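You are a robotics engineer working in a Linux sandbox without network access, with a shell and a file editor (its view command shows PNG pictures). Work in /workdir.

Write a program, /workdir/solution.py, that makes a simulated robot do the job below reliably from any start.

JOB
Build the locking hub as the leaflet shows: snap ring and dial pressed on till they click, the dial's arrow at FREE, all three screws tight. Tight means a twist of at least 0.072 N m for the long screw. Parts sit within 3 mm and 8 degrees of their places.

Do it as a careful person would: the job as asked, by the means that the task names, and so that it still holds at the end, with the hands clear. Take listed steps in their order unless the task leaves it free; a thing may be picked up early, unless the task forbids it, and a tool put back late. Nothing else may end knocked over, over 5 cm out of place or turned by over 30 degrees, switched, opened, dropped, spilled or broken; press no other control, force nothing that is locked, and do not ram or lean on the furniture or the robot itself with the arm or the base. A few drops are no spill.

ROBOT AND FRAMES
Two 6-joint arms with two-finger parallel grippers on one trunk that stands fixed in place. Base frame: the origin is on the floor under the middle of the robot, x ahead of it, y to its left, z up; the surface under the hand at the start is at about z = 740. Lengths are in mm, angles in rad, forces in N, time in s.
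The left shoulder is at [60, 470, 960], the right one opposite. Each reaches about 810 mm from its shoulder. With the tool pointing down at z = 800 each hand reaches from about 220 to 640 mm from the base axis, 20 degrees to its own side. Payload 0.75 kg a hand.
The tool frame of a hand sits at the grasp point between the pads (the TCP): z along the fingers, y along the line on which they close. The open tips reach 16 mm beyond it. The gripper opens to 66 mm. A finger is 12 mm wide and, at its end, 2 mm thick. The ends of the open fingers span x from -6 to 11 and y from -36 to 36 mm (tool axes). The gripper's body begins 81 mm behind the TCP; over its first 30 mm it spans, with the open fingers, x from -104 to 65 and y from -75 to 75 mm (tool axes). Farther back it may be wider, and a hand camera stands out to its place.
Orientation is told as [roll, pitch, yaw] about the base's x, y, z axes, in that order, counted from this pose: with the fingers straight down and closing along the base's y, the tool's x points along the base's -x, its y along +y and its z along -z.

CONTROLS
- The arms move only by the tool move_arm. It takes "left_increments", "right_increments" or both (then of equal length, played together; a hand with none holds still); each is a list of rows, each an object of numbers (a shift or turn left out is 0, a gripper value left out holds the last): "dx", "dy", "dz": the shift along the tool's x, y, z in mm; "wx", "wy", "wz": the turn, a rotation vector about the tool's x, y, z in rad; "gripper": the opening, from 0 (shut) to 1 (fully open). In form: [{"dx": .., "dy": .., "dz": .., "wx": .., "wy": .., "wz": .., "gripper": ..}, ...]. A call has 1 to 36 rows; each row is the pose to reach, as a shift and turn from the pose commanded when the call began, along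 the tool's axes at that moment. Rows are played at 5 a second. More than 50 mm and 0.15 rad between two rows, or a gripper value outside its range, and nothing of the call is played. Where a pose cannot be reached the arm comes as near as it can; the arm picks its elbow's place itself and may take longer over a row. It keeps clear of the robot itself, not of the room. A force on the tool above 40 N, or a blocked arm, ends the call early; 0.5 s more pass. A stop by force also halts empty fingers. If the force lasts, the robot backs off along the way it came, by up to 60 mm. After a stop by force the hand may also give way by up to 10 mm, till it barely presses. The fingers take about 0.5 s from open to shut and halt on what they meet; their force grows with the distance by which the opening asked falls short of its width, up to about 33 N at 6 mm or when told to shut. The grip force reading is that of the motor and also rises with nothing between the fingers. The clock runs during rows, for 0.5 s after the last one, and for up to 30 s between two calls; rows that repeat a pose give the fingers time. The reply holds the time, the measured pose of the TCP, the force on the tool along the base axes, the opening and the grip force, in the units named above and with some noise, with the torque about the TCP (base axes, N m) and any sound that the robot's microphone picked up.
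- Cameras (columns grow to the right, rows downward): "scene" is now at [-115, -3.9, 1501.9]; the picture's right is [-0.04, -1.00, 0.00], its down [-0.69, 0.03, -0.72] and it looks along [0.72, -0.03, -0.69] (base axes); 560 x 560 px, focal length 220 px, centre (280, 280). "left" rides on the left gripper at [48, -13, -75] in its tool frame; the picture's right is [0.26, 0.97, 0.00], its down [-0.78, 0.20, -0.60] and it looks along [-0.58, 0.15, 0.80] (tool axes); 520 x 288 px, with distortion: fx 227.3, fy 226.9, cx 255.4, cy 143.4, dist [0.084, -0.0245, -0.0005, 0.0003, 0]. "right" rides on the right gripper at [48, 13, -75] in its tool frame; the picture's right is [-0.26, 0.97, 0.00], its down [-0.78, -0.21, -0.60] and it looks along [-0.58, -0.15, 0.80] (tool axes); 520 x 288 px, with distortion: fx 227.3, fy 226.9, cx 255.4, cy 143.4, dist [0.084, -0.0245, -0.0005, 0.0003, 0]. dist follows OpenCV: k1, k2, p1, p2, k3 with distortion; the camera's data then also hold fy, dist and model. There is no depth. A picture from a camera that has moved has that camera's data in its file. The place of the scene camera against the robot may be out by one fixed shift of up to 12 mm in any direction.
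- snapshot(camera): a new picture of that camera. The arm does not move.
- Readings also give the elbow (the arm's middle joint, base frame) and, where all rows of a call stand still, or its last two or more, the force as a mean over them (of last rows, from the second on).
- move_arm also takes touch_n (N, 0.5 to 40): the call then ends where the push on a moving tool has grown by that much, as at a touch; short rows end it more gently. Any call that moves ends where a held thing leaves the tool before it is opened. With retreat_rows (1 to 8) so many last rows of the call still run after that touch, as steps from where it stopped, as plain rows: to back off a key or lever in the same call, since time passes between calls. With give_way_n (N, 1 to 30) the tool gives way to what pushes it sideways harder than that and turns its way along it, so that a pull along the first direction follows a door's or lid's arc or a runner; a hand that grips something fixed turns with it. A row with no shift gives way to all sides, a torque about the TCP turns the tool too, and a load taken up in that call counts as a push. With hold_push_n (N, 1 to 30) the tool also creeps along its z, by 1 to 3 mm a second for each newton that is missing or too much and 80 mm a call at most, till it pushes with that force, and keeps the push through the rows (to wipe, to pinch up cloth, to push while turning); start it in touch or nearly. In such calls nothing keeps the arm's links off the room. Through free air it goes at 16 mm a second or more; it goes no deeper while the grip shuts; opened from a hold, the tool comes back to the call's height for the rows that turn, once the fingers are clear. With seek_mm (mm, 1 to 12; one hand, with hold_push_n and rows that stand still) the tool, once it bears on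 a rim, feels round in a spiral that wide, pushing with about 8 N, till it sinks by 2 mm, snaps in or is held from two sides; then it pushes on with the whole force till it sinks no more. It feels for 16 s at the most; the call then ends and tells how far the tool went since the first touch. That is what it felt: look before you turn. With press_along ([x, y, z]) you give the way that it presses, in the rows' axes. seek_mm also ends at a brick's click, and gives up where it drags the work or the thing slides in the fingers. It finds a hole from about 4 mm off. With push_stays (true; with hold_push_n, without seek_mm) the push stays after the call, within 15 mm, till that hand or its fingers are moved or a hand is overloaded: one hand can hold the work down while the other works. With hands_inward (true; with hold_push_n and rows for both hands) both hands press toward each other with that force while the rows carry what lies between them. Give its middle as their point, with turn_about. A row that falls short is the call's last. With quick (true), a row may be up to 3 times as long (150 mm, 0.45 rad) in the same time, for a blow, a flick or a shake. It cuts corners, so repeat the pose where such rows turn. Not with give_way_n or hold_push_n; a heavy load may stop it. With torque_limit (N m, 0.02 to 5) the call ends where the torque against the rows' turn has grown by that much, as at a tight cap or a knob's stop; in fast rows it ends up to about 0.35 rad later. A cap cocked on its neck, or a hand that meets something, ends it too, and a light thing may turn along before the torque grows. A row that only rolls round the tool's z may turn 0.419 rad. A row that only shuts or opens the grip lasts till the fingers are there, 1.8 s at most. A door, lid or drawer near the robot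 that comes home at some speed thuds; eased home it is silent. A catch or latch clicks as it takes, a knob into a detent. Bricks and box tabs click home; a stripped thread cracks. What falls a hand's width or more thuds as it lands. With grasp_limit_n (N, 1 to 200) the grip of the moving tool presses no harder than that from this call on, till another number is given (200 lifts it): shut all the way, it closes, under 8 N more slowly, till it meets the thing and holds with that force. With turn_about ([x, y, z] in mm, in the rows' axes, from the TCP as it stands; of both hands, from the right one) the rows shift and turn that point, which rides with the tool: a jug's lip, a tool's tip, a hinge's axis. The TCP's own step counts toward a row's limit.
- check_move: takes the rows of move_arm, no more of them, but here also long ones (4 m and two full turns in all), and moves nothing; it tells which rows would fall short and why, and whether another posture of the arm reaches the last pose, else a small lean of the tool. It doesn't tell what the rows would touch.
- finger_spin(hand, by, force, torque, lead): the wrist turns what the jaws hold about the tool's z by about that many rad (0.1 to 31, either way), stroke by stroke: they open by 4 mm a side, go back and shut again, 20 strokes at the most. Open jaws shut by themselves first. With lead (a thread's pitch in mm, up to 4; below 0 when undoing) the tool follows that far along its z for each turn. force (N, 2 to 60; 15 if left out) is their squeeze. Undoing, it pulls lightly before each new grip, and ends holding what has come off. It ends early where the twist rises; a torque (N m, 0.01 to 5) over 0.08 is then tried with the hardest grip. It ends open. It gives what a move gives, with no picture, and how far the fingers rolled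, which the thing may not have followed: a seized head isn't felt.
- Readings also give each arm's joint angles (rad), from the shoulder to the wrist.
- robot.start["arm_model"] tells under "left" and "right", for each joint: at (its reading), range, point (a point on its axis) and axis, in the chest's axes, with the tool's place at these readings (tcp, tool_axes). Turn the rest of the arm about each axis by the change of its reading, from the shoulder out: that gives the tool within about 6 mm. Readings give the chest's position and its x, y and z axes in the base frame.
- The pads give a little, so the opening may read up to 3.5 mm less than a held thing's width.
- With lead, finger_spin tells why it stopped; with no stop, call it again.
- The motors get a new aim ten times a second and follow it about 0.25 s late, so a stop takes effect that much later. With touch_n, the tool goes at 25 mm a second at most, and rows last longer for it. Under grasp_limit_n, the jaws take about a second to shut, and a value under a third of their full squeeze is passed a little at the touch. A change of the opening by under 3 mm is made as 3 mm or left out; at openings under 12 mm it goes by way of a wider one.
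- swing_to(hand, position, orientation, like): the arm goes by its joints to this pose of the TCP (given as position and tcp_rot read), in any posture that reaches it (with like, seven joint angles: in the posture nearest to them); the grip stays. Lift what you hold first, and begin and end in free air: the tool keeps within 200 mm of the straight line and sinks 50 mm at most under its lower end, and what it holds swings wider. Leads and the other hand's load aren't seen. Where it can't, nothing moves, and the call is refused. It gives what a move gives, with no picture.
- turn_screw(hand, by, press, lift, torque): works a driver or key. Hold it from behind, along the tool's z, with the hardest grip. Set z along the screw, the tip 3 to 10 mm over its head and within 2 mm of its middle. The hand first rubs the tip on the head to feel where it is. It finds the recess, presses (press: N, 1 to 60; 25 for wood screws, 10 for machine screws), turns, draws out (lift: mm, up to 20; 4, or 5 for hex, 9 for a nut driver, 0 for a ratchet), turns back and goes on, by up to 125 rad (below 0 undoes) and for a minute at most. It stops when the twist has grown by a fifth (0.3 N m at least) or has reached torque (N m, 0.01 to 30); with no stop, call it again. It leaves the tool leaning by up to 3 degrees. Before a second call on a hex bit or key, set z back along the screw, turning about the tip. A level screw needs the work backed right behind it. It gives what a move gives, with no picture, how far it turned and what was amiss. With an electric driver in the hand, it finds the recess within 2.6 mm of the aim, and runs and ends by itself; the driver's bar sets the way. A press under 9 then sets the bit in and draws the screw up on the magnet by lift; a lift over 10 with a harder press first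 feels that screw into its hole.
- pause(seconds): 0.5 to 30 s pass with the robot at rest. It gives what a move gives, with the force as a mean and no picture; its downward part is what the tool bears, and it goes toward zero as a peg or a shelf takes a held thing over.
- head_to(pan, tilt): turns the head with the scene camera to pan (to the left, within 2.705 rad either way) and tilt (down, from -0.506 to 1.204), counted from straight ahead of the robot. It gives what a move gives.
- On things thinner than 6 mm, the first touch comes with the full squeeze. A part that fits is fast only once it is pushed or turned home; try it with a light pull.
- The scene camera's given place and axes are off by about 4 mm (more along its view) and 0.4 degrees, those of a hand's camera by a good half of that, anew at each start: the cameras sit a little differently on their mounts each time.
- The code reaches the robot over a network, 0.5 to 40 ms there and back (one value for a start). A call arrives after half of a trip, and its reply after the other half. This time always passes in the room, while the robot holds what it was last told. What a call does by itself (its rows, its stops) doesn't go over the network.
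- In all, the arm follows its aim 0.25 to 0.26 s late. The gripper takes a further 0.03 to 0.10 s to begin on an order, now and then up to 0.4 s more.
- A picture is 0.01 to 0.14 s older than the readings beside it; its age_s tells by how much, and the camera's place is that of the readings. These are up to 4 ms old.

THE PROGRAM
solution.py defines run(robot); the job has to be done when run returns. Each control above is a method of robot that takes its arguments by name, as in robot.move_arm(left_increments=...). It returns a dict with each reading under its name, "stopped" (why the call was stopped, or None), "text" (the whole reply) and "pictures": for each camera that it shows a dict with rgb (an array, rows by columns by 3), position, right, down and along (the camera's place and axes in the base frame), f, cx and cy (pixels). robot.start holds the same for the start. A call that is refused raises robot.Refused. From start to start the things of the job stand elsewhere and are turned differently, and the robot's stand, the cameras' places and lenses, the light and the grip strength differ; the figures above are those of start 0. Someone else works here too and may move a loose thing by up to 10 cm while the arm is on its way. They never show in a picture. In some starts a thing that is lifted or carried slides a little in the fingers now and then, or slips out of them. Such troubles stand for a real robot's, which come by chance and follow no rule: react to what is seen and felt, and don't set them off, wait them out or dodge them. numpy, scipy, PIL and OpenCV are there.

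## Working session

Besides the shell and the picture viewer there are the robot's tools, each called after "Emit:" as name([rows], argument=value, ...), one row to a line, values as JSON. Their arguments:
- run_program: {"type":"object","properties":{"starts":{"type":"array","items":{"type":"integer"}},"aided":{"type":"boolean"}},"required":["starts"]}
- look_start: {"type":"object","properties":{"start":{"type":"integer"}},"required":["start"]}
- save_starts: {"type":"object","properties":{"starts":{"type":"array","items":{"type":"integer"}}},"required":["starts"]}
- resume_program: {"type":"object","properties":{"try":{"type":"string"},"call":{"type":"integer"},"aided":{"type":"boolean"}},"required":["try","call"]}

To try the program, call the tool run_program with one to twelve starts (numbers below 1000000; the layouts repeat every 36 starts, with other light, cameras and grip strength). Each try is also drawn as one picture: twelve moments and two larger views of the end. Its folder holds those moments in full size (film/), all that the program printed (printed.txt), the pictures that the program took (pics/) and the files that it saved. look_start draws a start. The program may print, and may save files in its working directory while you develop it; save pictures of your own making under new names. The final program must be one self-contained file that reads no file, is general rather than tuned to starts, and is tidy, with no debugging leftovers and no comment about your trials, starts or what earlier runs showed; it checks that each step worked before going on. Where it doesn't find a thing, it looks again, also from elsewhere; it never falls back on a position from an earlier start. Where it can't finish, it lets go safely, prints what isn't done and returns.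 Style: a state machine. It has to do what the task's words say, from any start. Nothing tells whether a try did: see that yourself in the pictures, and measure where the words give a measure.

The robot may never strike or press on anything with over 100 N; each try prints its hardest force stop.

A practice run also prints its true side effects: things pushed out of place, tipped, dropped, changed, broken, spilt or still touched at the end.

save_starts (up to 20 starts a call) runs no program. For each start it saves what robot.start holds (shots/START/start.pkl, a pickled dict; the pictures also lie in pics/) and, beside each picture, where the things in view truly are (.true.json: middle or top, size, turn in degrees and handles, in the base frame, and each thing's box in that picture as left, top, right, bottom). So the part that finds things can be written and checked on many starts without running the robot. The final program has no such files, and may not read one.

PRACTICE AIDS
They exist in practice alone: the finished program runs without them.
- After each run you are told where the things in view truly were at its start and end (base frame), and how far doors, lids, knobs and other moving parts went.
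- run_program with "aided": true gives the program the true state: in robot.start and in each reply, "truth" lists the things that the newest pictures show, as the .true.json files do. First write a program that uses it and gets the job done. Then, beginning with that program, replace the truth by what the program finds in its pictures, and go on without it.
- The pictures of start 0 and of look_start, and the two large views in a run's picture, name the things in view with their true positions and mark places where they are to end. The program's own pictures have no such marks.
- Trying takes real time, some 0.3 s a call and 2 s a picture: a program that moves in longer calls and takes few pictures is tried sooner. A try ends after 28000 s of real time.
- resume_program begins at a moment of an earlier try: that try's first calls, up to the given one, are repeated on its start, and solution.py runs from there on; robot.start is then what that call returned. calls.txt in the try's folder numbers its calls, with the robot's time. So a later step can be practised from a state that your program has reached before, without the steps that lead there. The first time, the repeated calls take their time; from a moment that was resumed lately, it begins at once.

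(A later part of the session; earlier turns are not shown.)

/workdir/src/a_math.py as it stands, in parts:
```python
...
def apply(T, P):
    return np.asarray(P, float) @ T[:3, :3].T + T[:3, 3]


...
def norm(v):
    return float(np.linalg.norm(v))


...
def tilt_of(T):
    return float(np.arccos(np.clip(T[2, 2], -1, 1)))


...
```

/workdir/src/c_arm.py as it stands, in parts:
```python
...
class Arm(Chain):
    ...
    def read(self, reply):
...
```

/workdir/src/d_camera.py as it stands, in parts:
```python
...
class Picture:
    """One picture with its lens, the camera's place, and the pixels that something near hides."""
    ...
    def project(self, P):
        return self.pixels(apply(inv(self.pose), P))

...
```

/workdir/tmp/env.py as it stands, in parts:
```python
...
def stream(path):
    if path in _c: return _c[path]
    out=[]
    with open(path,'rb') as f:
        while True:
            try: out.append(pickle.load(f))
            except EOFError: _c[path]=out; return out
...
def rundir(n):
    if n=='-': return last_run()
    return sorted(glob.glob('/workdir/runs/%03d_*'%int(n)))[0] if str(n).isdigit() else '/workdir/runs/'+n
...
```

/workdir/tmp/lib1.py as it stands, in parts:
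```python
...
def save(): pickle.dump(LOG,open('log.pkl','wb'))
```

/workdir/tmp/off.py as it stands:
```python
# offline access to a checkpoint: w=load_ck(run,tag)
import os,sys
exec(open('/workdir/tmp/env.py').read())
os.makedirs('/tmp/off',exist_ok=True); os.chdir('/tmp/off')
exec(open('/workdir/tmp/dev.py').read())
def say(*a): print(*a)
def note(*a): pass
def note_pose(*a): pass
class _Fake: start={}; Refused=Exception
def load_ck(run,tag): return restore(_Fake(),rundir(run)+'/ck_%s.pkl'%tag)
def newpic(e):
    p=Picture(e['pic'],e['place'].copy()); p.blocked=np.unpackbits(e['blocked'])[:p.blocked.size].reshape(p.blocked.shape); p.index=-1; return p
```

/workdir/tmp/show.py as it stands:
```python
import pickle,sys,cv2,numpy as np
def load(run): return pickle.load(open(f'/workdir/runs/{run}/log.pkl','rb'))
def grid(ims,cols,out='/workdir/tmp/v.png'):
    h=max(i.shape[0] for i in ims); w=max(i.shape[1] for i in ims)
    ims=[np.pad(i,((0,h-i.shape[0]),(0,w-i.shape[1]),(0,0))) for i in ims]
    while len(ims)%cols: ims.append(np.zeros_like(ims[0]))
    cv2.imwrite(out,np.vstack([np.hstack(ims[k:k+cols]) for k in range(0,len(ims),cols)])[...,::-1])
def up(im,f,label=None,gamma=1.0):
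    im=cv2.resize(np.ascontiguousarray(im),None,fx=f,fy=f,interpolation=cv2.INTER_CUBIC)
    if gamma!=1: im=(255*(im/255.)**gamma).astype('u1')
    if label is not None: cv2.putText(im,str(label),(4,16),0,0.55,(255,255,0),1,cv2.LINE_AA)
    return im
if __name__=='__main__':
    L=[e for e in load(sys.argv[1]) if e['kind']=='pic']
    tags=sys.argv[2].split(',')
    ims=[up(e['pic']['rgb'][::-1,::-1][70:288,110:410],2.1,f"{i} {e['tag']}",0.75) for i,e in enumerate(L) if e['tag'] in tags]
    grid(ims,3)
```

```bash
cd /workdir; cat tmp/env.py | head -40; cat > tmp/h1.py <<'E'
exec(open('/workdir/tmp/env.py').read())
from PIL import Image, ImageDraw
tiles=[]
for r in sys.argv[1:]:
    run=rundir(r); P=stream(run+'/pics.pkl'); F=stream(run+'/fits2.pkl'); seen=set(); n=0
    for i,place,ts in F[::-1]:
        for name,T,s in ts:
            if name=='SCREW' and s and i not in seen and tilt_of(T)<0.2:
                seen.add(i)
                top=apply(T,[0,0,64]); v=place[:3,3]-top; d=norm(v); ang=np.degrees(np.arccos(v[2]/d))
                if d>175 or ang>62 or n>=16: continue
                p=Picture(P[i]['pic'],place)
                g=np.linspace(-6.5,6.5,156); X,Y=np.meshgrid(g,g)
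                Q=top+np.stack([-Y,-X,0*X],-1)
                uv=p.project(Q).astype(np.float32)
                im=cv2.remap(P[i]['pic']['rgb'],uv[...,0],uv[...,1],cv2.INTER_CUBIC)
                im=Image.fromarray(im); ImageDraw.Draw(im).text((2,2),'%d d%d a%d'%(i,d,ang),fill=(255,255,0)); tiles.append(np.array(im)); n+=1
    del P
while len(tiles)%8: tiles.append(tiles[0]*0)
Image.fromarray(np.vstack([np.hstack(tiles[k:k+8]) for k in range(0,len(tiles),8)])).save('/workdir/tmp/v.png')
E
python3 tmp/h1.py 055_start39 055_start46 055_start43
```

```text
import sys,glob,time; sys.path.insert(0,'/workdir/tmp')
from show import *
for f in sorted(glob.glob('/workdir/src/*.py')): exec(compile(open(f).read(),f,'exec'))
np.set_printoptions(precision=2,suppress=True,linewidth=190)
DEG=np.array([1,1,1,57.3,57.3,57.3])
_c={}
Picture.rgb=property(lambda p:np.clip(np.exp((p.tones+(300 if p.tones.mean()<100 else 0))/60)-25,0,255))
def stream(path):
    if path in _c: return _c[path]
    out=[]
    with open(path,'rb') as f:
        while True:
            try: out.append(pickle.load(f))
            except EOFError: _c[path]=out; return out
def last_run(k=-1): return sorted(glob.glob('/workdir/runs/*'))[k]
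def rundir(n):
    if n=='-': return last_run()
    return sorted(glob.glob('/workdir/runs/%03d_*'%int(n)))[0] if str(n).isdigit() else '/workdir/runs/'+n
def mk(e,block=True,other=None):
    p=Picture(e['pic'],e['place'])
    for x in [e]*block+[other]*(other is not None):
        for H in FINGER_HULLS:
            for V in on_fingers(H,x['width']): p.cover(apply(x['tool'],V))
    return p
def overlay(p,things,crop=150,k=440,centre=None,label=None,dots=True,place=None,hiding=(),flip=True):
    """things: [(shape, pose)]"""
    z=k/crop; keep=p.pose
    if place is not None: p.pose=place
    im=cv2.resize((255*(p.rgb/255)**.7).astype('u1'),None,fx=z,fy=z,interpolation=cv2.INTER_CUBIC)
    ts=[Thing(*t) for t in things]
    if dots and ts:
        f=Fit(ts,[p],{},(),hiding=[Thing(*t) for t in hiding])
        for t in ts:
            E=f.visible(t,p,list(f.poses.keys()-{p}))
            if not len(E): continue
            T=f.between(p,t); m=Match(p,T,E,2); uv=p.pixels(apply(T,E[:,:3]))
            for (u,v),o in zip((uv+.5)*z-.5,p.clear(uv)):
                if o: cv2.circle(im,(int(round(u)),int(round(v))),1,(0,255,255),-1)
            uv=p.pixels(apply(T,m.points))
            for (u,v),d in zip((uv+.5)*z-.5,np.linalg.norm(uv-m.targets,axis=1)):
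```

View /workdir/tmp/v.png

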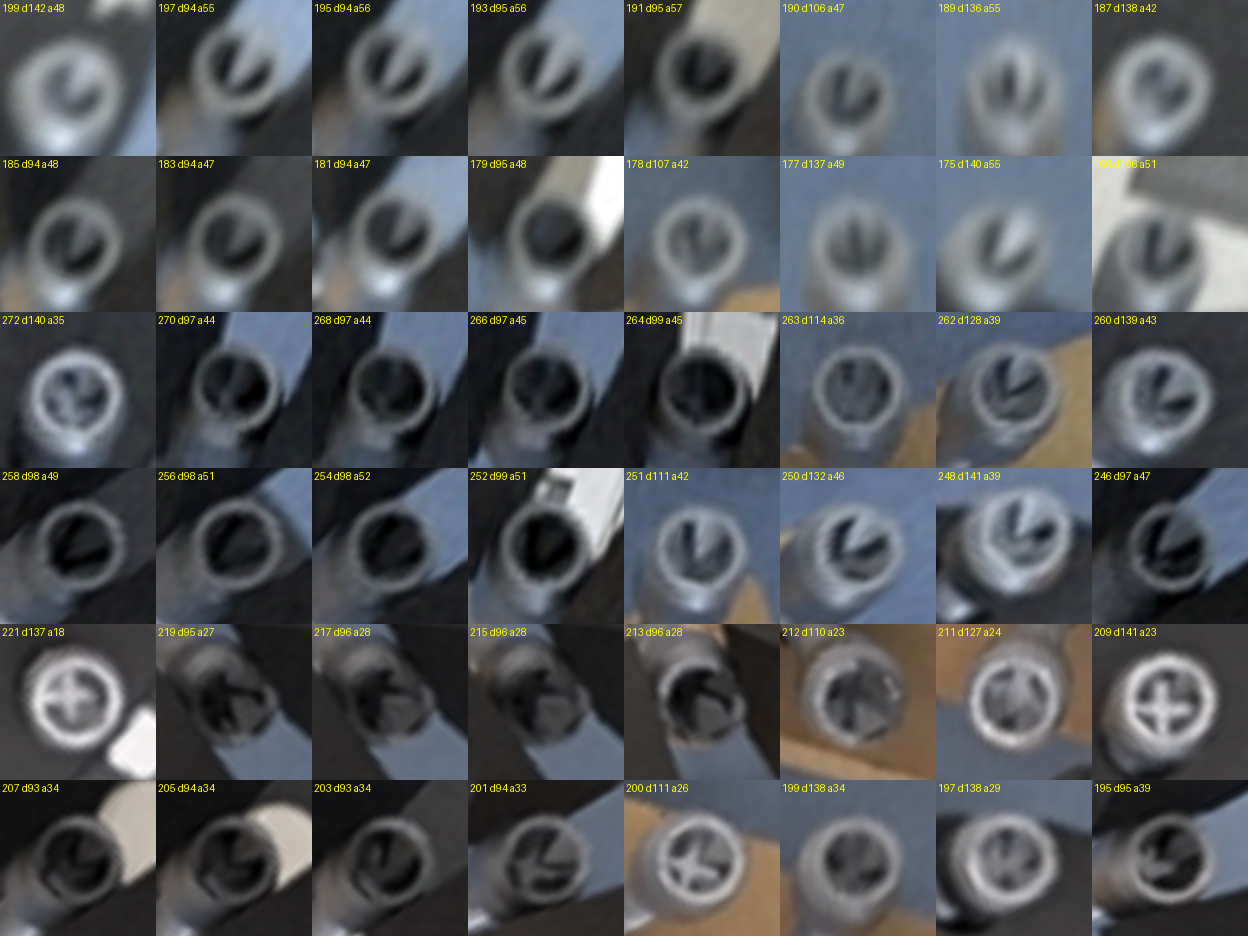

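```bash
cd /workdir; cat > tmp/h2.py <<'E'
exec(open('/workdir/tmp/env.py').read())
for r in sys.argv[1:]:
    run=rundir(r); last={}; out={}
    with open(run+'/pics.pkl','rb') as f:
        i=-1
        while True:
            try: e=pickle.load(f)
            except EOFError: break
            i+=1
            for t in e['truth'] or []:
                if t['name']=='long screw' and t['foot_top_z'][0]>760 and t['foot_top_z'][0]<772 and t['tilt']<3:
                    if not out and r==sys.argv[1]: print(t)
                    k=(round(t['centre'][0]/12),round(t['centre'][1]/12)); v=(t['centre'][2],t['foot_top_z'][0],round(t['yaw']+90))
                    if k not in last or abs(last[k][2]-v[2])>1 or last[k][:2]!=v[:2]: out.setdefault(k,[]).append('%s/%s:%d'%v)
                    last[k]=v
    print(r[-2:],' | '.join(' '.join(v) for v in out.values()))
E
python3 tmp/h2.py 055_start39 055_start40 055_start41 055_start45 055_start50 055_start53 055_start46 055_start42
```

```text
{'name': 'long screw', 'centre': [532.0, -15.0, 801.0], 'size': [9.0, 9.0, 64.0], 'yaw': -89.0, 'tilt': 0, 'foot_top_z': [769.0, 833.0]}
39 801.0/769.0:1 796.0/764.0:1 796.0/764.0:-8 796.0/764.0:-23 | 801.0/769.0:0 796.0/764.0:-1 796.0/764.0:-52 796.0/764.0:-48 | 801.0/769.0:0 796.0/764.0:-18 796.0/764.0:-40
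40 801.0/769.0:67 796.0/764.0:63 796.0/764.0:5 | 801.0/769.0:9 801.0/769.0:12 799.0/767.0:125 796.0/764.0:76 796.0/764.0:-1 796.0/764.0:-5 796.0/764.0:-7 796.0/764.0:-27 | 801.0/769.0:223 796.0/764.0:219 796.0/764.0:184
41 801.0/769.0:4 796.0/764.0:0 796.0/764.0:-2 796.0/764.0:-48 | 801.0/769.0:45 796.0/764.0:50 796.0/764.0:64 796.0/764.0:43 796.0/764.0:10 | 801.0/769.0:269 796.0/764.0:263 796.0/764.0:219
45 801.0/769.0:-43 796.0/764.0:-46 796.0/764.0:40 796.0/764.0:-39 796.0/764.0:-70 | 801.0/769.0:-64 796.0/764.0:-64 796.0/764.0:247 | 801.0/769.0:2 796.0/764.0:-1 796.0/764.0:-41 796.0/764.0:-46 | 796.0/764.0:-39
50 801.0/769.0:248 796.0/764.0:239 796.0/764.0:229 | 801.0/769.0:3 796.0/764.0:-3 796.0/764.0:-21 | 801.0/769.0:1 796.0/764.0:-7 796.0/764.0:-21 796.0/764.0:-27 796.0/764.0:-32 796.0/764.0:-40
53 801.0/769.0:-10 796.0/764.0:-32 796.0/764.0:-38 | 801.0/769.0:-48 796.0/764.0:-49 796.0/764.0:-72 | 801.0/769.0:-53 796.0/764.0:-56 796.0/764.0:-79
46 801.0/769.0:-79 796.0/764.0:-89 796.0/764.0:262 | 801.0/769.0:-7 796.0/764.0:-15 796.0/764.0:-49 | 801.0/769.0:8 796.0/764.0:-1 796.0/764.0:-26 796.0/764.0:-31
42 801.0/769.0:9 796.0/764.0:33 | 801.0/769.0:-88 796.0/764.0:250 | 801.0/769.0:238 796.0/764.0:230 | 797.0/765.0:221 796.0/764.0:33
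```

```bash
cd /workdir; cat > tmp/h3.py <<'E'
import json,glob,numpy as np
for s in range(20):
    ts={}
    for f in glob.glob('/workdir/shots/%d/pics/*.true.json'%s)+glob.glob('/workdir/shots/%d/*.true.json'%s):
        d=json.load(open(f)); d=d if isinstance(d,list) else d.get('things',d)
        for t in d: ts[(t['name'],tuple(t.get('centre',t.get('top',[0]))))]=t
    print(s,[(k[0][:6],[int(x) for x in k[1]],t.get('yaw'),t.get('tilt')) for k,t in ts.items() if 'screw' in k[0] or 'holder' in k[0]])
E
python3 tmp/h3.py | cut -c1-260; grep -h "calibrated" runs/055_start*/dbg.txt | head -0; for d in runs/055_start*; do echo $d $(grep calibrated $d/dbg.txt | tail -1 | sed 's/.*\] \[/[/'); grep "^== c\(0\|10\|13\)\b\|^END" $d/dbg.txt | tr '\n' ' '; echo; done
```

```text
0 [('long s', [627, 186, 784], -76.0, 0), ('long s', [637, 148, 784], -76.0, 0), ('long s', [647, 109, 784], -76.0, 0), ('long s', [637, 148, 766], -76.0, 0)]
1 [('long s', [538, 214, 784], -94.0, 0), ('long s', [535, 174, 784], -94.0, 0), ('long s', [538, 214, 766], -94.0, 0), ('stubby', [658, -155, 794], -109.0, 84), ('screwd', [657, -151, 760], -102.0, 0)]
2 [('long s', [522, 193, 784], -89.0, 0), ('stubby', [515, -96, 794], -66.0, 84), ('screwd', [512, -93, 760], -59.0, 0), ('long s', [522, 233, 766], -89.0, 0)]
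3 [('long s', [632, 231, 784], -84.0, 0), ('long s', [637, 191, 784], -84.0, 0), ('long s', [641, 152, 784], -84.0, 0), ('stubby', [598, -251, 794], -99.0, 84), ('screwd', [597, -246, 760], -93.0, 0)]
4 [('long s', [608, 235, 784], -86.0, 0), ('long s', [611, 195, 784], -86.0, 0), ('long s', [614, 155, 784], -86.0, 0)]
5 [('long s', [634, 207, 784], -97.0, 0), ('long s', [629, 167, 784], -97.0, 0), ('long s', [624, 127, 784], -97.0, 0), ('stubby', [616, -228, 794], -111.0, 84)]
6 [('long s', [614, 274, 784], -101.0, 0), ('long s', [606, 235, 784], -101.0, 0), ('long s', [598, 196, 784], -101.0, 0), ('long s', [606, 235, 766], -101.0, 0)]
7 [('long s', [618, 342, 784], -108.0, 0), ('long s', [605, 304, 784], -108.0, 0), ('long s', [593, 266, 784], -108.0, 0), ('stubby', [647, -158, 794], -78.0, 84)]
8 [('long s', [557, 281, 784], -109.0, 0), ('long s', [544, 244, 784], -109.0, 0), ('long s', [531, 206, 784], -109.0, 0), ('stubby', [584, -175, 794], -93.0, 84), ('screwd', [583, -171, 760], -87.0, 0), ('long s', [544, 244, 766], -109.0, 0)]
9 [('long s', [597, 320, 784], -85.0, 0), ('long s', [601, 280, 784], -85.0, 0), ('long s', [604, 240, 784], -85.0, 0), ('long s', [601, 280, 766], -85.0, 0)]
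10 [('long s', [605, 263, 784], -72.0, 0), ('long s', [617, 225, 784], -72.0, 0), ('stubby', [555, -277, 794], -97.0, 84), ('screwd', [554, -273, 760], -90.0, 0), ('long s', [617, 225, 766], -72.0, 0)]
11 [('long s', [610, 281, 784], -94.0, 0), ('long s', [607, 241, 784], -94.0, 0), ('long s', [604, 201, 784], -94.0, 0), ('stubby', [627, -194, 794], -83.0, 84), ('long s', [607, 241, 766], -94.0, 0)]
12 [('long s', [543, 183, 784], -105.0, 0), ('long s', [533, 145, 784], -105.0, 0), ('long s', [523, 106, 784], -105.0, 0), ('stubby', [531, -299, 794], -97.0, 84)]
13 [('long s', [566, 215, 784], -93.0, 0), ('long s', [563, 175, 784], -93.0, 0), ('long s', [561, 135, 784], -93.0, 0), ('long s', [563, 175, 766], -93.0, 0)]
14 [('long s', [578, 329, 784], -88.0, 0), ('long s', [579, 289, 784], -88.0, 0), ('long s', [581, 249, 784], -88.0, 0), ('stubby', [480, -192, 794], -95.0, 84), ('screwd', [479, -187, 760], -88.0, 0)]
15 [('long s', [535, 272, 784], -99.0, 0), ('long s', [529, 233, 784], -99.0, 0), ('long s', [523, 193, 784], -99.0, 0), ('long s', [529, 233, 766], -99.0, 0), ('stubby', [588, -220, 794], -61.0, 84)]
16 [('long s', [518, 206, 784], -62.0, 0), ('long s', [537, 170, 784], -62.0, 0), ('long s', [555, 135, 784], -62.0, 0), ('stubby', [554, -120, 794], -96.0, 84), ('screwd', [553, -116, 760], -90.0, 0)]
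17 [('long s', [595, 174, 784], -85.0, 0), ('long s', [598, 134, 784], -85.0, 0), ('long s', [601, 95, 784], -85.0, 0), ('stubby', [581, -252, 794], -64.0, 84), ('screwd', [578, -250, 760], -58.0, 0)]
18 [('long s', [578, 201, 784], -89.0, 0), ('long s', [579, 161, 766], -89.0, 0)]
19 [('long s', [542, 199, 784], -85.0, 0), ('long s', [545, 159, 784], -85.0, 0), ('long s', [549, 119, 784], -85.0, 0), ('stubby', [580, -331, 794], -63.0, 84), ('screwd', [576, -329, 760], -56.0, 0)]
runs/055_start37 [445.04 137.3 ]
== c0 call 159 t 188 real 619 == c10 call 1018 t 1253 real 1948 END t 1932 real 2729 fitted 10 tight 0 troubles 15 
runs/055_start39 [503.15 -16. ]
== c0 call 160 t 192 real 522 == c10 call 650 t 827 real 1454 == c13 call 808 t 1024 real 1785 END t 2356 real 5876 fitted 14 tight 3 troubles 2 
runs/055_start40 [497.05 -16.84]
== c0 call 162 t 196 real 586 == c10 call 1130 t 1422 real 2246 == c13 call 1276 t 1598 real 2519 END t 2894 real 5354 fitted 14 tight 3 troubles 7 
runs/055_start41 [498.2 -9.55]
== c0 call 161 t 190 real 604 == c10 call 790 t 972 real 1640 == c13 call 961 t 1196 real 2011 END t 2635 real 6077 fitted 14 tight 3 troubles 6 
runs/055_start42 [547.71 33.89]
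== c0 call 158 t 191 real 612 == c10 call 768 t 958 real 1670 == c13 call 947 t 1203 real 2047 END t 2452 real 5945 fitted 13 tight 0 troubles 15 
runs/055_start43 [490.53 136.16]
== c0 call 159 t 188 real 602 == c10 call 808 t 1002 real 1685 == c13 call 960 t 1191 real 2005 END t 3360 real 6786 fitted 13 tight 2 troubles 2 
runs/055_start45 [546.2 26.32]
== c0 call 158 t 191 real 676 == c10 call 890 t 1086 real 1913 == c13 call 1036 t 1272 real 2268 END t 2801 real 7796 fitted 14 tight 3 troubles 4 
runs/055_start46 [503.46 89.38]
== c0 call 157 t 190 real 545 == c10 call 918 t 1121 real 1799 == c13 call 1071 t 1318 real 2128 END t 3155 real 7741 fitted 13 tight 1 troubles 8 
runs/055_start50 [491.84 86.22]
== c0 call 157 t 185 real 587 == c10 call 890 t 1110 real 1945 == c13 call 1034 t 1284 real 2266 END t 2918 real 6930 fitted 14 tight 3 troubles 2 
runs/055_start53 [443.85 -65.17]
== c0 call 160 t 193 real 607 == c10 call 734 t 919 real 1564 == c13 call 898 t 1124 real 1936 END t 2055 real 4438 fitted 14 tight 3 troubles 2 
runs/055_start72 [495.14 -65.83]
== c0 call 160 t 196 real 619 == c10 call 650 t 825 real 1441 == c13 call 784 t 996 real 1742 END t 2277 real 5049 fitted 14 tight 3 troubles 2 
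runs/055_start74 [445.48 88.24]
== c0 call 159 t 194 real 610 == c10 call 872 t 1107 real 1791 == c13 call 1016 t 1307 real 2116 END t 2716 real 4979 fitted 14 tight 3 troubles 6 
```

```bash
cd /workdir; show(){ awk -v p="$2" '$0~p{c++} c>='${4:-1}'{print}' runs/055_start$1/dbg.txt | grep -v "calibrated\|  hub \|fall short" | sed 's/ \+/ /g' | cut -c1-230 | head -$3; echo ----; }; show 45 '^TIGHTEN 12 arc 110' 22; show 41 '^TIGHTEN 10' 16;  show 72 '^TIGHTEN 11' 16; show 46 '^TIGHTEN 10 arc 65 from -141' 22
```

```text
TIGHTEN 12 arc 110 from 127 [0 0 0 0 0 0 0 0 0 0 0 0 0 0 0 0 1 0] TRUE 521 6 z764..828 yaw -1 tilt 0
 hand pics [340, 338, 341] part [0.56 0.68 0.93] hub [0. 0.85 0.85 0. 0.62 0.57 0. 0. 0. 0.46 0.7 0.96 0.71 0.67 0.82] w 34.6 slid [-1.8 1.2 1. 0.7 1. 0.5]
 off [-4.3 0.2 77.5 -0.1 1.1 0.7] cams [-1.2 -0.9 0.6 0.3 -0.2 0. ] [ 0.3 -0.8 0.1 0. 0. -0. ] [ 0.6 -1.3 1.8 -0. 0. -0. ] TRUE 526 6 z844..943 yaw 115 tilt 83
 approach 1 [ 0.02 -0.6 -0.57]
 stroke [ 0.11 0.4 -0.67]
 hand pics [342, 343] part [0.59 0.82] hub [0. 0.88 0. 0.59 0. 0. 0.69 0.93 0.65 0.83] w 34.6 slid [ 2.3 -1. -0.1 -1. -2.2 -0.2]
 off [ 2.6 -1.3 59.3 -1. -2.2 -0.2] cams [ 0.2 0.1 -0. -0.1 0.1 0. ] [-0.5 0.5 -1. -0. -0. -0. ] TRUE 524 9 z826..925 yaw 123 tilt 83
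 approach 2 [0.39 0.34 0.73]
 stroke [-0.35 0.52 -0.73]
 hand pics [344, 345] part [0.58 0.81] hub [0. 0.9 0. 0.58 0. 0. 0.78 0.91 0.62 0.82] w 34.6 slid [ 0. 0. 0.1 -0. -0.1 -0. ]
 off [ 1. 0.7 59.2 -0.1 -0.4 0. ] cams [-0.1 0.3 -0.2 -0.1 -0. 0. ] [ 0.2 0.1 -0.2 0. -0. 0. ] TRUE 523 8 z826..925 yaw 106 tilt 84
 swept from 128 to 20 tip [ 5.9 1.1 71.5] tq [0.2, -0.29, 0.07] F [-3. -5. 12.] w 34.6
 hand pics [346] part [0.7] hub [] w 34.6 slid [ 0.3 -0.8 -0.6 -0.2 0.4 1.1]
 tight False TRUE 521 6 z764..828 yaw -1 tilt 0
 hand pics [347] part [0.71] hub [] w 34.6 slid [-0.2 0.2 -0.1 0.3 0.2 0.9]
 approach 1 [-0.69 0.37 -0.81]
 push 0 [ 0.21 -0.5 36.02] F [ 1. -0. 3.] w 34.6 
 push 0 [ 0.62 -0.89 31.74] F [2. 1. 2.] w 34.6 
 push 0 [ 0.07 -0.92 26.65] F [ 1. -1. 2.] w 34.6 
 push 0 [ 0.02 -1. 21.67] F [ 0. -1. 2.] w 34.6 
 push 0 [ 0.29 -1.61 17.77] F [ 1. -0. 2.] w 34.6 
 push 0 [ 0.42 -1.41 13.66] F [1. 0. 2.] w 34.6 
----
TIGHTEN 10 arc 107 from -155 [1 1 1 1 1 1 1 1 1 1 1 1 1 1 1 1 1 1] TRUE 533 -15 z764..828 yaw -2 tilt 0
 hand pics [288, 286, 289] part [0.71 0.63 0.69] hub [0. 0.76 0.76 0. 0.54 0.46 0. 0. 0. 0. 0.69 0.67 0. 0.68 0.64] w 32.0 slid [ 1.1 1.8 1.3 0.5 -0.4 -0.9]
 off [-1.7 4.7 73.4 0.6 -0.3 -1.3] cams [ 1.5 -1.4 0.5 0.1 0.1 -0. ] [-0.1 -0.4 0.6 0. -0. -0. ] [-0.3 -0.3 -0.1 0. -0. 0. ] TRUE 538 -17 z840..939 yaw 101 tilt 83
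 approach 4 [-0.63 -0.46 -0.44]
 stroke [-0.17 -1.53 -0.16]
 hand pics [290, 291] part [0.72 0.73] hub [0. 0.75 0. 0.45 0. 0. 0. 0.76 0.94 0.69] w 32.0 slid [-1.3 -1.4 -1.1 -0.4 0.7 -0.4]
 off [-1.5 1.4 59.8 -0.3 0.8 -0.2] cams [ 0.6 -0.9 1. 0.2 -0. -0.1] [-0. -0.1 0.1 0.1 -0. 0. ] TRUE 536 -15 z827..926 yaw 107 tilt 83
 approach 3 [-0.5 -0.35 0.62]
 stroke [ 1.01 -0.99 -1.61]
 hand pics [292, 293] part [0.73 0.72] hub [0. 0.77 0. 0.44 0. 0. 0. 0.73 0.98 0.69] w 31.6 slid [-1.4 -1.4 0. -0.9 1. 0.2]
 off [-2.5 -0.3 58.5 -1. 1.7 0.2] cams [ 0.4 -0.3 0.1 0.1 -0. -0. ] [-0.1 -0.4 -0. 0.1 -0. 0. ] TRUE 535 -14 z825..925 yaw 112 tilt 82
 approach 2 [ 0.34 0.44 -0.45]
 stroke [ 0.89 -0.84 0.3 ]
 hand pics [294, 295] part [0.74 0.74] hub [0. 0.78 0. 0.46 0. 0. 0. 0.81 0.95 0.7 ] w 31.6 slid [-0.3 -0.5 0.3 -0.7 0.3 -0. ]
 off [-1.3 0.5 60.6 -0.8 1.6 0.1] cams [ 0.3 -0.1 0.1 -0. 0. -0. ] [-0. 0.1 -0.2 0.1 -0. 0. ] TRUE 534 -14 z827..927 yaw 108 tilt 82
 swept from -156 to 102 tip [-4.4 7.7 54.1] tq [0.47, -0.33, 0.22] F [-4. -7. 3.] w 30.8
----
TIGHTEN 11 arc 124 from 135 [1 1 1 1 1 1 1 1 1 1 1 1 1 1 1 1 1 1] TRUE 471 -36 z764..828 yaw -1 tilt 0
 hand pics [223, 221, 224] part [0.67 0.79 0.57] hub [0. 0.83 0.84 0. 0.52 0.72 0. 0. 0. 0. 0.68 0.72 0. 0.64 0.79] w 30.7 slid [-0.7 0.5 0.3 0.3 0.3 -0.3]
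 off [-0.5 0.3 73.6 0. -0.1 -0.3] cams [ 0.7 -2. 2.3 0.2 0.1 0. ] [-0.2 -0.3 -0.6 0. -0. -0. ] [-0.1 0. -0.1 -0. -0. -0. ] TRUE 474 -35 z842..941 yaw 130 tilt 83
 approach 0 [-0.1 -0.23 0.48]
 stroke [-0.44 0.78 -1.23]
 hand pics [225, 226] part [0.7 0.77] hub [0. 0.81 0. 0.71 0. 0. 0. 0.7 0.77 0.8 ] w 30.7 slid [ 0.6 -0.1 -0.1 0.1 -0.4 -0.8]
 off [ 1.4 0.2 60.3 0.1 -0.4 -1. ] cams [-0. 0.3 1.5 0. 0.1 -0. ] [ 0.1 -0.2 0.1 -0. -0. -0. ] TRUE 473 -34 z827..925 yaw 129 tilt 83
 swept from 135 to 15 tip [-4.4 -2.4 56.5] tq [0.07, 0.04, 0.06] F [-6. -8. 4.] w 30.7
 hand pics [227] part [0.75] hub [] w 30.7 slid [ 0.1 0.1 -0.6 0.1 0.5 -0.3]
 tight False TRUE 471 -36 z764..828 yaw -1 tilt 0
TIGHTEN 12 arc 124 from 158 [1 1 1 1 1 1 1 1 1 1 1 1 1 1 1 1 1 1] TRUE 471 -94 z764..828 yaw 8 tilt 0
 hand pics [231, 229, 232] part [0.59 0.5 0.76] hub [0. 0.82 0.86 0. 0.58 0.49 0. 0. 0. 0.67 0.7 0.59 0.68 0.77 0.7 ] w 30.7 slid [-2.9 0.9 2.8 0.1 0.4 1.2]
 off [-0.7 -0.4 69.6 -0.1 0.1 1.4] cams [-0.4 -0.8 1.3 0.2 0.2 0.1] [ 0.9 0. 0. 0. -0.1 0. ] [-0.1 -0.4 -0.6 -0.1 -0. -0. ] TRUE 473 -90 z836..935 yaw 153 tilt 83
 approach 1 [-0.53 0.04 0.39]
 stroke [0.41 0.58 0.15]
 hand pics [233, 234] part [0.65 0.89] hub [0. 0.85 0. 0.5 0. 0. 0.83 0.59 0.61 0.72] w 30.7 slid [ 0.3 0.2 -0.3 0.4 0. -0.3]
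----
TIGHTEN 10 arc 65 from -141 [1 1 1 1 1 1 1 1 1 0 0 0 0 0 0 0 1 1] TRUE 533 85 z764..828 yaw -88 tilt 0
 hand pics [319, 317, 320] part [0.5 0.68 0.77] hub [0. 0.81 0.89 0. 0.45 0.53 0. 0. 0. 0. 0.63 0.92 0. 0.7 0.8 ] w 35.4 slid [0.1 0.8 0.1 0.3 0.4 0.9]
 off [ 4.4 4.8 67.2 0.5 0. 0.7] cams [ 0.2 -3.9 0.6 0.4 -0. -0.1] [-0.3 -1.2 0.2 -0.1 0. 0. ] [ 0.2 -0.2 0.3 0. 0. 0. ] TRUE 534 82 z834..932 yaw 131 tilt 84
 approach 3 [ 0.79 -0.27 1.55]
 stroke [ 0.54 -0.26 -0.47]
 hand pics [321, 322] part [0.56 0.79] hub [0. 0.87 0. 0.52 0. 0. 0. 0.93 0. 0.79] w 35.3 slid [-1.9 -1.4 -0.2 -0.6 0.4 -0.3]
 off [-1.6 -0.6 59.9 -0.8 0.9 -0.3] cams [-0.2 -0.9 0.6 0.1 0. -0. ] [-0.3 0. -0.2 0. 0. 0. ] TRUE 535 88 z826..925 yaw 141 tilt 82
 swept from -141 to 157 tip [ -0. -11.5 37.2] tq [0.11, -0.23, 0.26] F [-2. -7. 1.] w 35.3
 hand pics [323] part [0.56] hub [] w 35.2 slid [-5.5 -5.3 0.1 -3.6 3.4 -0.7]
 tight False TRUE 533 85 z764..828 yaw 262 tilt 0
TIGHTEN 12 arc 107 from -118 [1 1 1 0 0 0 0 0 0 0 1 1 1 1 1 1 1 1] TRUE 471 56 z764..828 yaw 0 tilt 0
 hand pics [327, 325, 328] part [0.46 0.66 0.58] hub [0. 0.86 0.87 0. 0.43 0.58 0. 0. 0. 0. 0.76 0.68 0.55 0.87 0.64] w 35.2 slid [ 0.3 0.2 1. -0.8 1.3 0.8]
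 off [-1.6 0.9 83.1 -0. 1.9 0.6] cams [-0.2 -3. 1.3 0.2 -0.1 0.1] [ 0.2 -0.4 0.2 -0.1 -0. -0. ] [ 0.1 -0.3 0.2 0. -0. 0. ] TRUE 473 60 z850..949 yaw 155 tilt 81
 approach 5 [-0.26 0.65 -1.63]
 stroke [-0.86 0.15 -1.59]
 hand pics [329, 330] part [0.51 0.76] hub [0. 0.87 0. 0.56 0. 0. 0.76 0.65 0.46 0.59] w 35.2 slid [-1.3 0.2 0. 0.4 0.5 0.2]
 off [-0.1 0.2 58.9 0.4 0.2 0.5] cams [ 0.1 -0.6 0.4 -0.2 0. 0. ] [-0.3 0.3 -0.3 -0. -0. -0. ] TRUE 472 60 z825..924 yaw 154 tilt 83
 swept from -118 to 139 tip [ 4. -2.7 57.3] tq [-0.09, -0.01, 0.22] F [ 4. 7. 12.] w 35.2
 hand pics [331] part [0.53] hub [] w 35.2 slid [ 0.6 -0.6 -0.6 0.3 -1.6 0.3]
 tight False TRUE 471 56 z764..828 yaw -26 tilt 0
 hand pics [332] part [0.53] hub [] w 35.2 slid [ 0.9 0.8 -0.4 0.6 -0.9 0.3]
 approach 0 [-0.03 -0.38 -0.34]
----
```

```bash
cd /workdir; show(){ awk -v p="$2" '$0~p{c++} c>='${4:-1}'{print}' runs/055_start$1/dbg.txt | grep -v "calibrated\|  hub \|fall short" | sed 's/ \+/ /g' | cut -c1-170 | head -$3; echo ----; }; show 41 '^== c13' 75; grep -h "^== r\|^== c13" runs/055_start41/dbg.txt runs/055_start72/dbg.txt
```

```text
== c13 call 961 t 1196 real 2011
 stroke right lean 0.78 span 113
 approach 3 [ 0.07 0.09 -1.4 ]
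 turn owed 42.1 m0 [ 1.1 -0.4 0.4] m1 [-0.6 0.1 0.2] w 7.8 F [ -5. -10. -1.]
 turn owed 40.2 m0 [-1.2 1.1 2.2] m1 [-0.3 0.1 1.6] w 7.8 F [ -8. -13. 1.]
 turn owed 38.2 m0 [0.1 2.1 3.7] m1 [ 0.4 -0. 2.3] w 7.8 F [ -7. -11. 1.]
 turn owed 36.3 m0 [-0.3 0.7 3.3] m1 [-0.3 -0.1 2.5] w 7.8 F [ -9. -14. 2.]
 turn owed 34.4 m0 [-0.8 0.7 2.4] m1 [-0.8 0.1 1.4] w 7.8 F [ -8. -13. 1.]
 turn owed 32.5 m0 [-0.8 1.3 2.3] m1 [-0.2 -0.2 1.6] w 7.8 F [ -6. -11. 2.]
 turn owed 30.6 m0 [-1.4 1. 2.8] m1 [-0.7 -0.1 2.2] w 8.2 F [ -7. -11. 2.]
 turn owed 28.7 m0 [-0.9 -0.7 3.9] m1 [-1.8 0.2 2.6] w 7.8 F [ -9. -13. 2.]
 turn owed 26.7 m0 [-0.8 1.6 2.4] m1 [ 0.1 -0.2 1.8] w 7.8 F [-4. -6. 2.]
 turn owed 24.8 m0 [-0.9 0.5 1.6] m1 [-1.1 0.2 1. ] w 7.8 F [-4. -9. 0.]
 turn owed 22.9 m0 [0.4 0.8 3.3] m1 [-0.3 -0.1 2.4] w 7.4 F [ -5. -11. 0.]
 turn owed 21.0 m0 [-1.1 1.9 2.2] m1 [ 0.7 -0.2 1.7] w 7.4 F [ -6. -12. -0.]
 turn owed 19.1 m0 [-2.1 0.6 1.7] m1 [-0.9 -0.1 1.3] w 7.8 F [ -6. -11. 1.]
 turn owed 17.2 m0 [-1.2 0. 2.4] m1 [-1.2 0.1 2.3] w 7.4 F [ -9. -12. 1.]
 turn owed 15.2 m0 [-1. 0.9 1.6] m1 [-0.8 0.3 0.8] w 7.8 F [ -9. -13. 1.]
 turn owed 13.3 m0 [-0.6 1.2 1.8] m1 [-0.2 -0.1 1.3] w 7.4 F [ -6. -11. 0.]
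 turn owed 11.4 m0 [-1.4 2.2 0.7] m1 [ 0. -0.1 0.3] w 7.8 F [ -8. -12. 0.]
 turn owed 9.5 m0 [-1.1 1.5 1.7] m1 [-0.6 0.1 1.3] w 7.4 F [ -7. -12. 0.]
 turn owed 7.6 m0 [-1.1 0.9 1.3] m1 [0.4 0.1 1.6] w 7.0 F [ -8. -13. 2.]
 [1011] STOPPED: stopped in row 13 (right hand): the held thing left the tool; the commanded pose is now the measured one
 turn owed 7.6 m0 [-1.1 0.4 1.9] m1 [-1.9 0.5 3.1] w 0.0 F [0. 0. 1.]
 [1013] STOPPED: stopped in row 12 (right hand): the held thing left the tool; the commanded pose is now the measured one
 turn owed 7.6 m0 [-1.1 2.8 0.9] m1 [2.5 2.3 3.6] w 0.0 F [ 1. 2. -1.]
 [1015] STOPPED: stopped in row 7 (right hand): the held thing left the tool; the commanded pose is now the measured one
 turn owed 7.6 m0 [-1.5 4.6 0.7] m1 [-5.3 7.2 2.8] w 0.0 F [-3. -2. -0.]
 [1017] STOPPED: stopped in row 12 (right hand): the held thing left the tool; the commanded pose is now the measured one
 turn owed 7.6 m0 [0. 2.2 0.7] m1 [ 3.4 -0.3 2.4] w 0.0 F [-1. -1. 2.]
 TRUE 532 -15 z764..828 yaw 0 tilt 0
== r10 call 1020 t 1426 real 2582
TROUBLE Trouble the fingers do not get hold of the screw in run_down setbacks 0 t 1426
 stroke right lean 0.72 span 107
 approach 2 [-0.02 -1.01 -0.96]
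 turn owed 5.8 m0 [-0.1 1.1 1.3] m1 [3.4 0.2 2.2] w 7.0 F [-4. -7. 1.]
 [1036] STOPPED: stopped in row 13 (right hand): the held thing left the tool; the commanded pose is now the measured one
 turn owed 5.8 m0 [0.3 3.1 1.5] m1 [0.4 1.1 4.9] w 0.0 F [-4. -4. 2.]
 [1038] STOPPED: stopped in row 13 (right hand): the held thing left the tool; the commanded pose is now the measured one
 turn owed 5.8 m0 [-0.5 3.4 1.3] m1 [2.3 0.6 2.8] w 0.0 F [-2. -2. 3.]
 [1040] STOPPED: stopped in row 13 (right hand): the held thing left the tool; the commanded pose is now the measured one
 turn owed 5.8 m0 [-1.1 2.9 1.4] m1 [2.1 0.2 2.7] w 0.0 F [-2. -3. 3.]
 turn owed 4.0 m0 [-0.4 2.7 1.4] m1 [3.7 0.2 2. ] w 7.0 F [-4. -9. 3.]
 [1044] STOPPED: stopped in row 17 (right hand): the held thing left the tool; the commanded pose is now the measured one
 turn owed 4.0 m0 [-0.7 3.7 1.5] m1 [2. 0.5 2.6] w 0.0 F [-1. -2. 1.]
 TRUE 532 -15 z764..828 yaw 0 tilt 0
== r10 call 1047 t 1500 real 2833
TROUBLE Trouble the fingers do not get hold of the screw in run_down setbacks 1 t 1500
 stroke right lean 0.78 span 113
 approach 2 [ 0.63 0.11 -0.1 ]
 [1061] STOPPED: stopped in row 11 (right hand): the held thing left the tool; the commanded pose is now the measured one
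 turn owed 4.0 m0 [ 0.8 -0.6 0.6] m1 [0.3 0.3 3.2] w 0.0 F [-2. -2. -1.]
 [1063] STOPPED: stopped in row 11 (right hand): the held thing left the tool; the commanded pose is now the measured one
 turn owed 4.0 m0 [-0.8 3. 1.1] m1 [1.2 0.1 2.6] w 0.0 F [-2. -2. 0.]
 turn owed 2.1 m0 [0.2 2.5 1. ] m1 [4.5 0.8 1.7] w 7.0 F [-1. -6. 1.]
 turn owed 0.2 m0 [0.2 1.4 0.8] m1 [0.3 1.3 1.3] w 7.0 F [ -9. -13. 5.]
 turn owed -1.7 m0 [-0.7 2.2 0.8] m1 [0.6 1. 1.5] w 7.0 F [ -7. -12. 2.]
 TRUE 532 -15 z764..828 yaw -2 tilt 0
== r10 call 1072 t 1564 real 3052
 stroke left lean 0.42 span 141
 approach 5 [ 0.7 -0.59 -0.21]
 turn owed 42.0 m0 [ 0.2 -1.2 -0.4] m1 [ 2.9 3.6 -0.3] w 7.8 F [-7. 7. 0.]
 turn owed 39.9 m0 [-0.1 1. 1. ] m1 [3. 3.4 0.9] w 8.2 F [-8. 8. -1.]
 turn owed 37.9 m0 [0.1 0.3 0.6] m1 [3.3 3.6 0.7] w 7.8 F [-8. 9. 0.]
 turn owed 35.9 m0 [0.9 0.9 0.7] m1 [2.9 3. 0.8] w 7.8 F [-7. 6. -0.]
 turn owed 33.8 m0 [-0.3 -0.1 0.9] m1 [3.1 4. 0.7] w 7.8 F [-10. 10. 1.]
 turn owed 31.8 m0 [1. 0.8 1.4] m1 [3.3 2.6 1.9] w 7.8 F [-7. 7. 2.]
 turn owed 29.8 m0 [-1. 0.9 1.3] m1 [3.5 4.8 1.3] w 7.4 F [-12. 12. 2.]
 turn owed 27.7 m0 [ 0. -0. 1.1] m1 [3.2 3.3 1.2] w 7.8 F [-9. 7. 1.]
 turn owed 25.7 m0 [ 0.3 -0.1 1.6] m1 [3.3 3.4 1.5] w 7.4 F [-10. 10. 2.]
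 turn owed 23.6 m0 [0. 0. 0.7] m1 [3.4 3.9 0.9] w 7.4 F [-11. 11. 1.]
 turn owed 21.6 m0 [-0.1 -0.4 1.3] m1 [3.3 3.8 1. ] w 7.4 F [-10. 8. 2.]
 turn owed 19.6 m0 [0.1 0.4 0.8] m1 [3.1 3.1 0.9] w 7.8 F [-10. 9. 0.]
 turn owed 17.5 m0 [-0.5 -0.1 1.6] m1 [3.4 4. 1. ] w 7.4 F [-10. 9. 1.]
 turn owed 15.5 m0 [0.3 0.7 0.3] m1 [2.9 3. 0.6] w 7.4 F [-10. 9. 1.]
----
== c13 call 961 t 1196 real 2011
== r10 call 1020 t 1426 real 2582
== r10 call 1047 t 1500 real 2833
== r10 call 1072 t 1564 real 3052
== r11 call 1133 t 1805 real 3577
== r11 call 1255 t 1954 real 3897
== r11 call 1277 t 2003 real 4080
== r12 call 1331 t 2221 real 5129
== c13t call 1412 t 2358 real 5413
== c13tt call 1442 t 2418 real 5582
== c13ttt call 1507 t 2516 real 5852
== c13 call 784 t 996 real 1742
== r10 call 843 t 1231 real 2423
== r11 call 896 t 1451 real 2732
== r11 call 921 t 1512 real 2863
== r12 call 974 t 1728 real 3590
== c13t call 1014 t 1787 real 3730
== c13tt call 1065 t 1891 real 3989
== r11 call 1101 t 1974 real 4168
== r11 call 1137 t 2094 real 4760
== c13ttt call 1181 t 2166 real 4879
```

```bash
cd /workdir; for d in runs/04[89]_start* runs/05[0-4]_start*; do [ -f $d/dbg.txt ] && echo "${d##*start} $(grep calibrated $d/dbg.txt | tail -1 | sed 's/.*\] \[/[/')"; done | sort -n | uniq | awk '{printf "%s; ", $0}'; echo; python3 - <<'E'
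import pickle
s=pickle.load(open('/workdir/shots/0/start.pkl','rb'))
for j in s['arm_model']['right']['joints'] if 'joints' in s['arm_model']['right'] else s['arm_model']['right'].items(): print(j)
E
cat tmp/t7.py
```

```text
0 [495.25 -65.29]; 0 [495.92 -65.71]; 0 [496.18 -64.94]; 1 ; 1 [445.93 136.08]; 1 [446.32 136.41]; 1 [446.58 136.25]; 2 [446.75  88.56]; 3 [501.19 -15.29]; 4 [497.12 -16.7 ]; 5 [497.95  -9.18]; 5 [497.97  -9.53]; 6 [543.51  33.41]; 6 [545.92  33.22]; 7 [491.13 136.5 ]; 8 [445.97  36.54]; 9 [546.94  25.72]; 10 [502.02  89.04]; 10 [503.21  89.24]; 11 [491.41  81.66]; 13 [496.19 -62.36]; 14 [492.81  86.5 ]; 14 [493.48  86.06]; 17 [445.15 -66.03]; 17 [446.7  -66.04]; 18 [498.85  -9.63]; 36 [497.69 -66.47]; 38 [446.41  88.92]; 39 [501.27 -15.5 ]; 
('at', [0.88, 0.14364, 0.0, 1.28125, -0.00175, 1.73311, 0.87458])
('range', [[-3.05433, 3.05433], [-1.81514, 1.22173], [0.0, 0.0], [0.03491, 3.10669], [-3.05433, 3.05433], [-1.8326, 2.19911], [-3.05433, 3.05433]])
('point', [[60.0, -470.0, -48.1], [60.0, -470.0, 0.0], [60.0, -470.0, 0.0], [124.9, -391.5, 288.4], [251.0, -239.0, 317.5], [314.0, -162.7, 332.1], [313.0, -164.1, 227.3]])
('axis', [[0.0, 0.0, 1.0], [-0.7708, 0.6371, 0.0], [0.0, 0.0, 0.0], [-0.7708, 0.6371, 0.0], [0.6303, 0.7626, 0.1455], [-0.7706, 0.6373, -0.0017], [-0.009, -0.0135, -0.9999]])
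('slides', [False, False, False, False, False, False, False])
('tcp', [312.3, -165.4, 132.3])
('tool_axes', [[-1.0, -0.0043, 0.0083], [-0.0044, 0.9999, -0.0135], [-0.0082, -0.0135, -0.9999]])
exec(open('/workdir/tmp/off.py').read())
def say(*a): pass
def arc(arm,poses,points,blocks,W,q4):
    q=arm.solve(shifted(poses,-arm.offsets[6:]))-arm.offsets[:6]
    ok=(arm.stretch(poses)<W)&(q[:,4]>q4)&(abs(q[:,3])<2.7)&(clearance(poses,points,blocks)>0)
    runs,count=ndimage.label(ok); return round(np.degrees(SWING_STEP*max([(runs==k+1).sum() for k in range(count)],default=0)))
for r in ('053_start7','053_start1','053_start9'):
    w=load_ck(r,'c0'); d=w.driver
    for part in w.parts[:-1]:
        if part.shape is SCREW: part.mate=COVER
        part.pose=w.goal(part,part.seat,0); w.fitted.append(part)
    arm=w.arms[1]; blocks=w.surroundings(d)
    print(r,w.base.pose[:2,3].round(),'driver',d.pose[:3,3].round(), 'offs', arm.offsets*np.r_[[100]*6,1,1,1])
    for lean in np.arange(0.85,1.55,0.05):
        g=grip_pose(d,0,lean)
        print('   lean %.2f'%lean,*[[arc(arm,swing(arm,w.goal(s,63),g),hand_points(d.span),blocks,W,q4) for s in w.slack_screws()] for W,q4 in ((594,.22),(602,.2),(602,.1))],
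          'free',[round(np.degrees(SWING_STEP*(arm.stretch(swing(arm,w.goal(s,63),g))<600).sum())) for s in w.slack_screws()])
```

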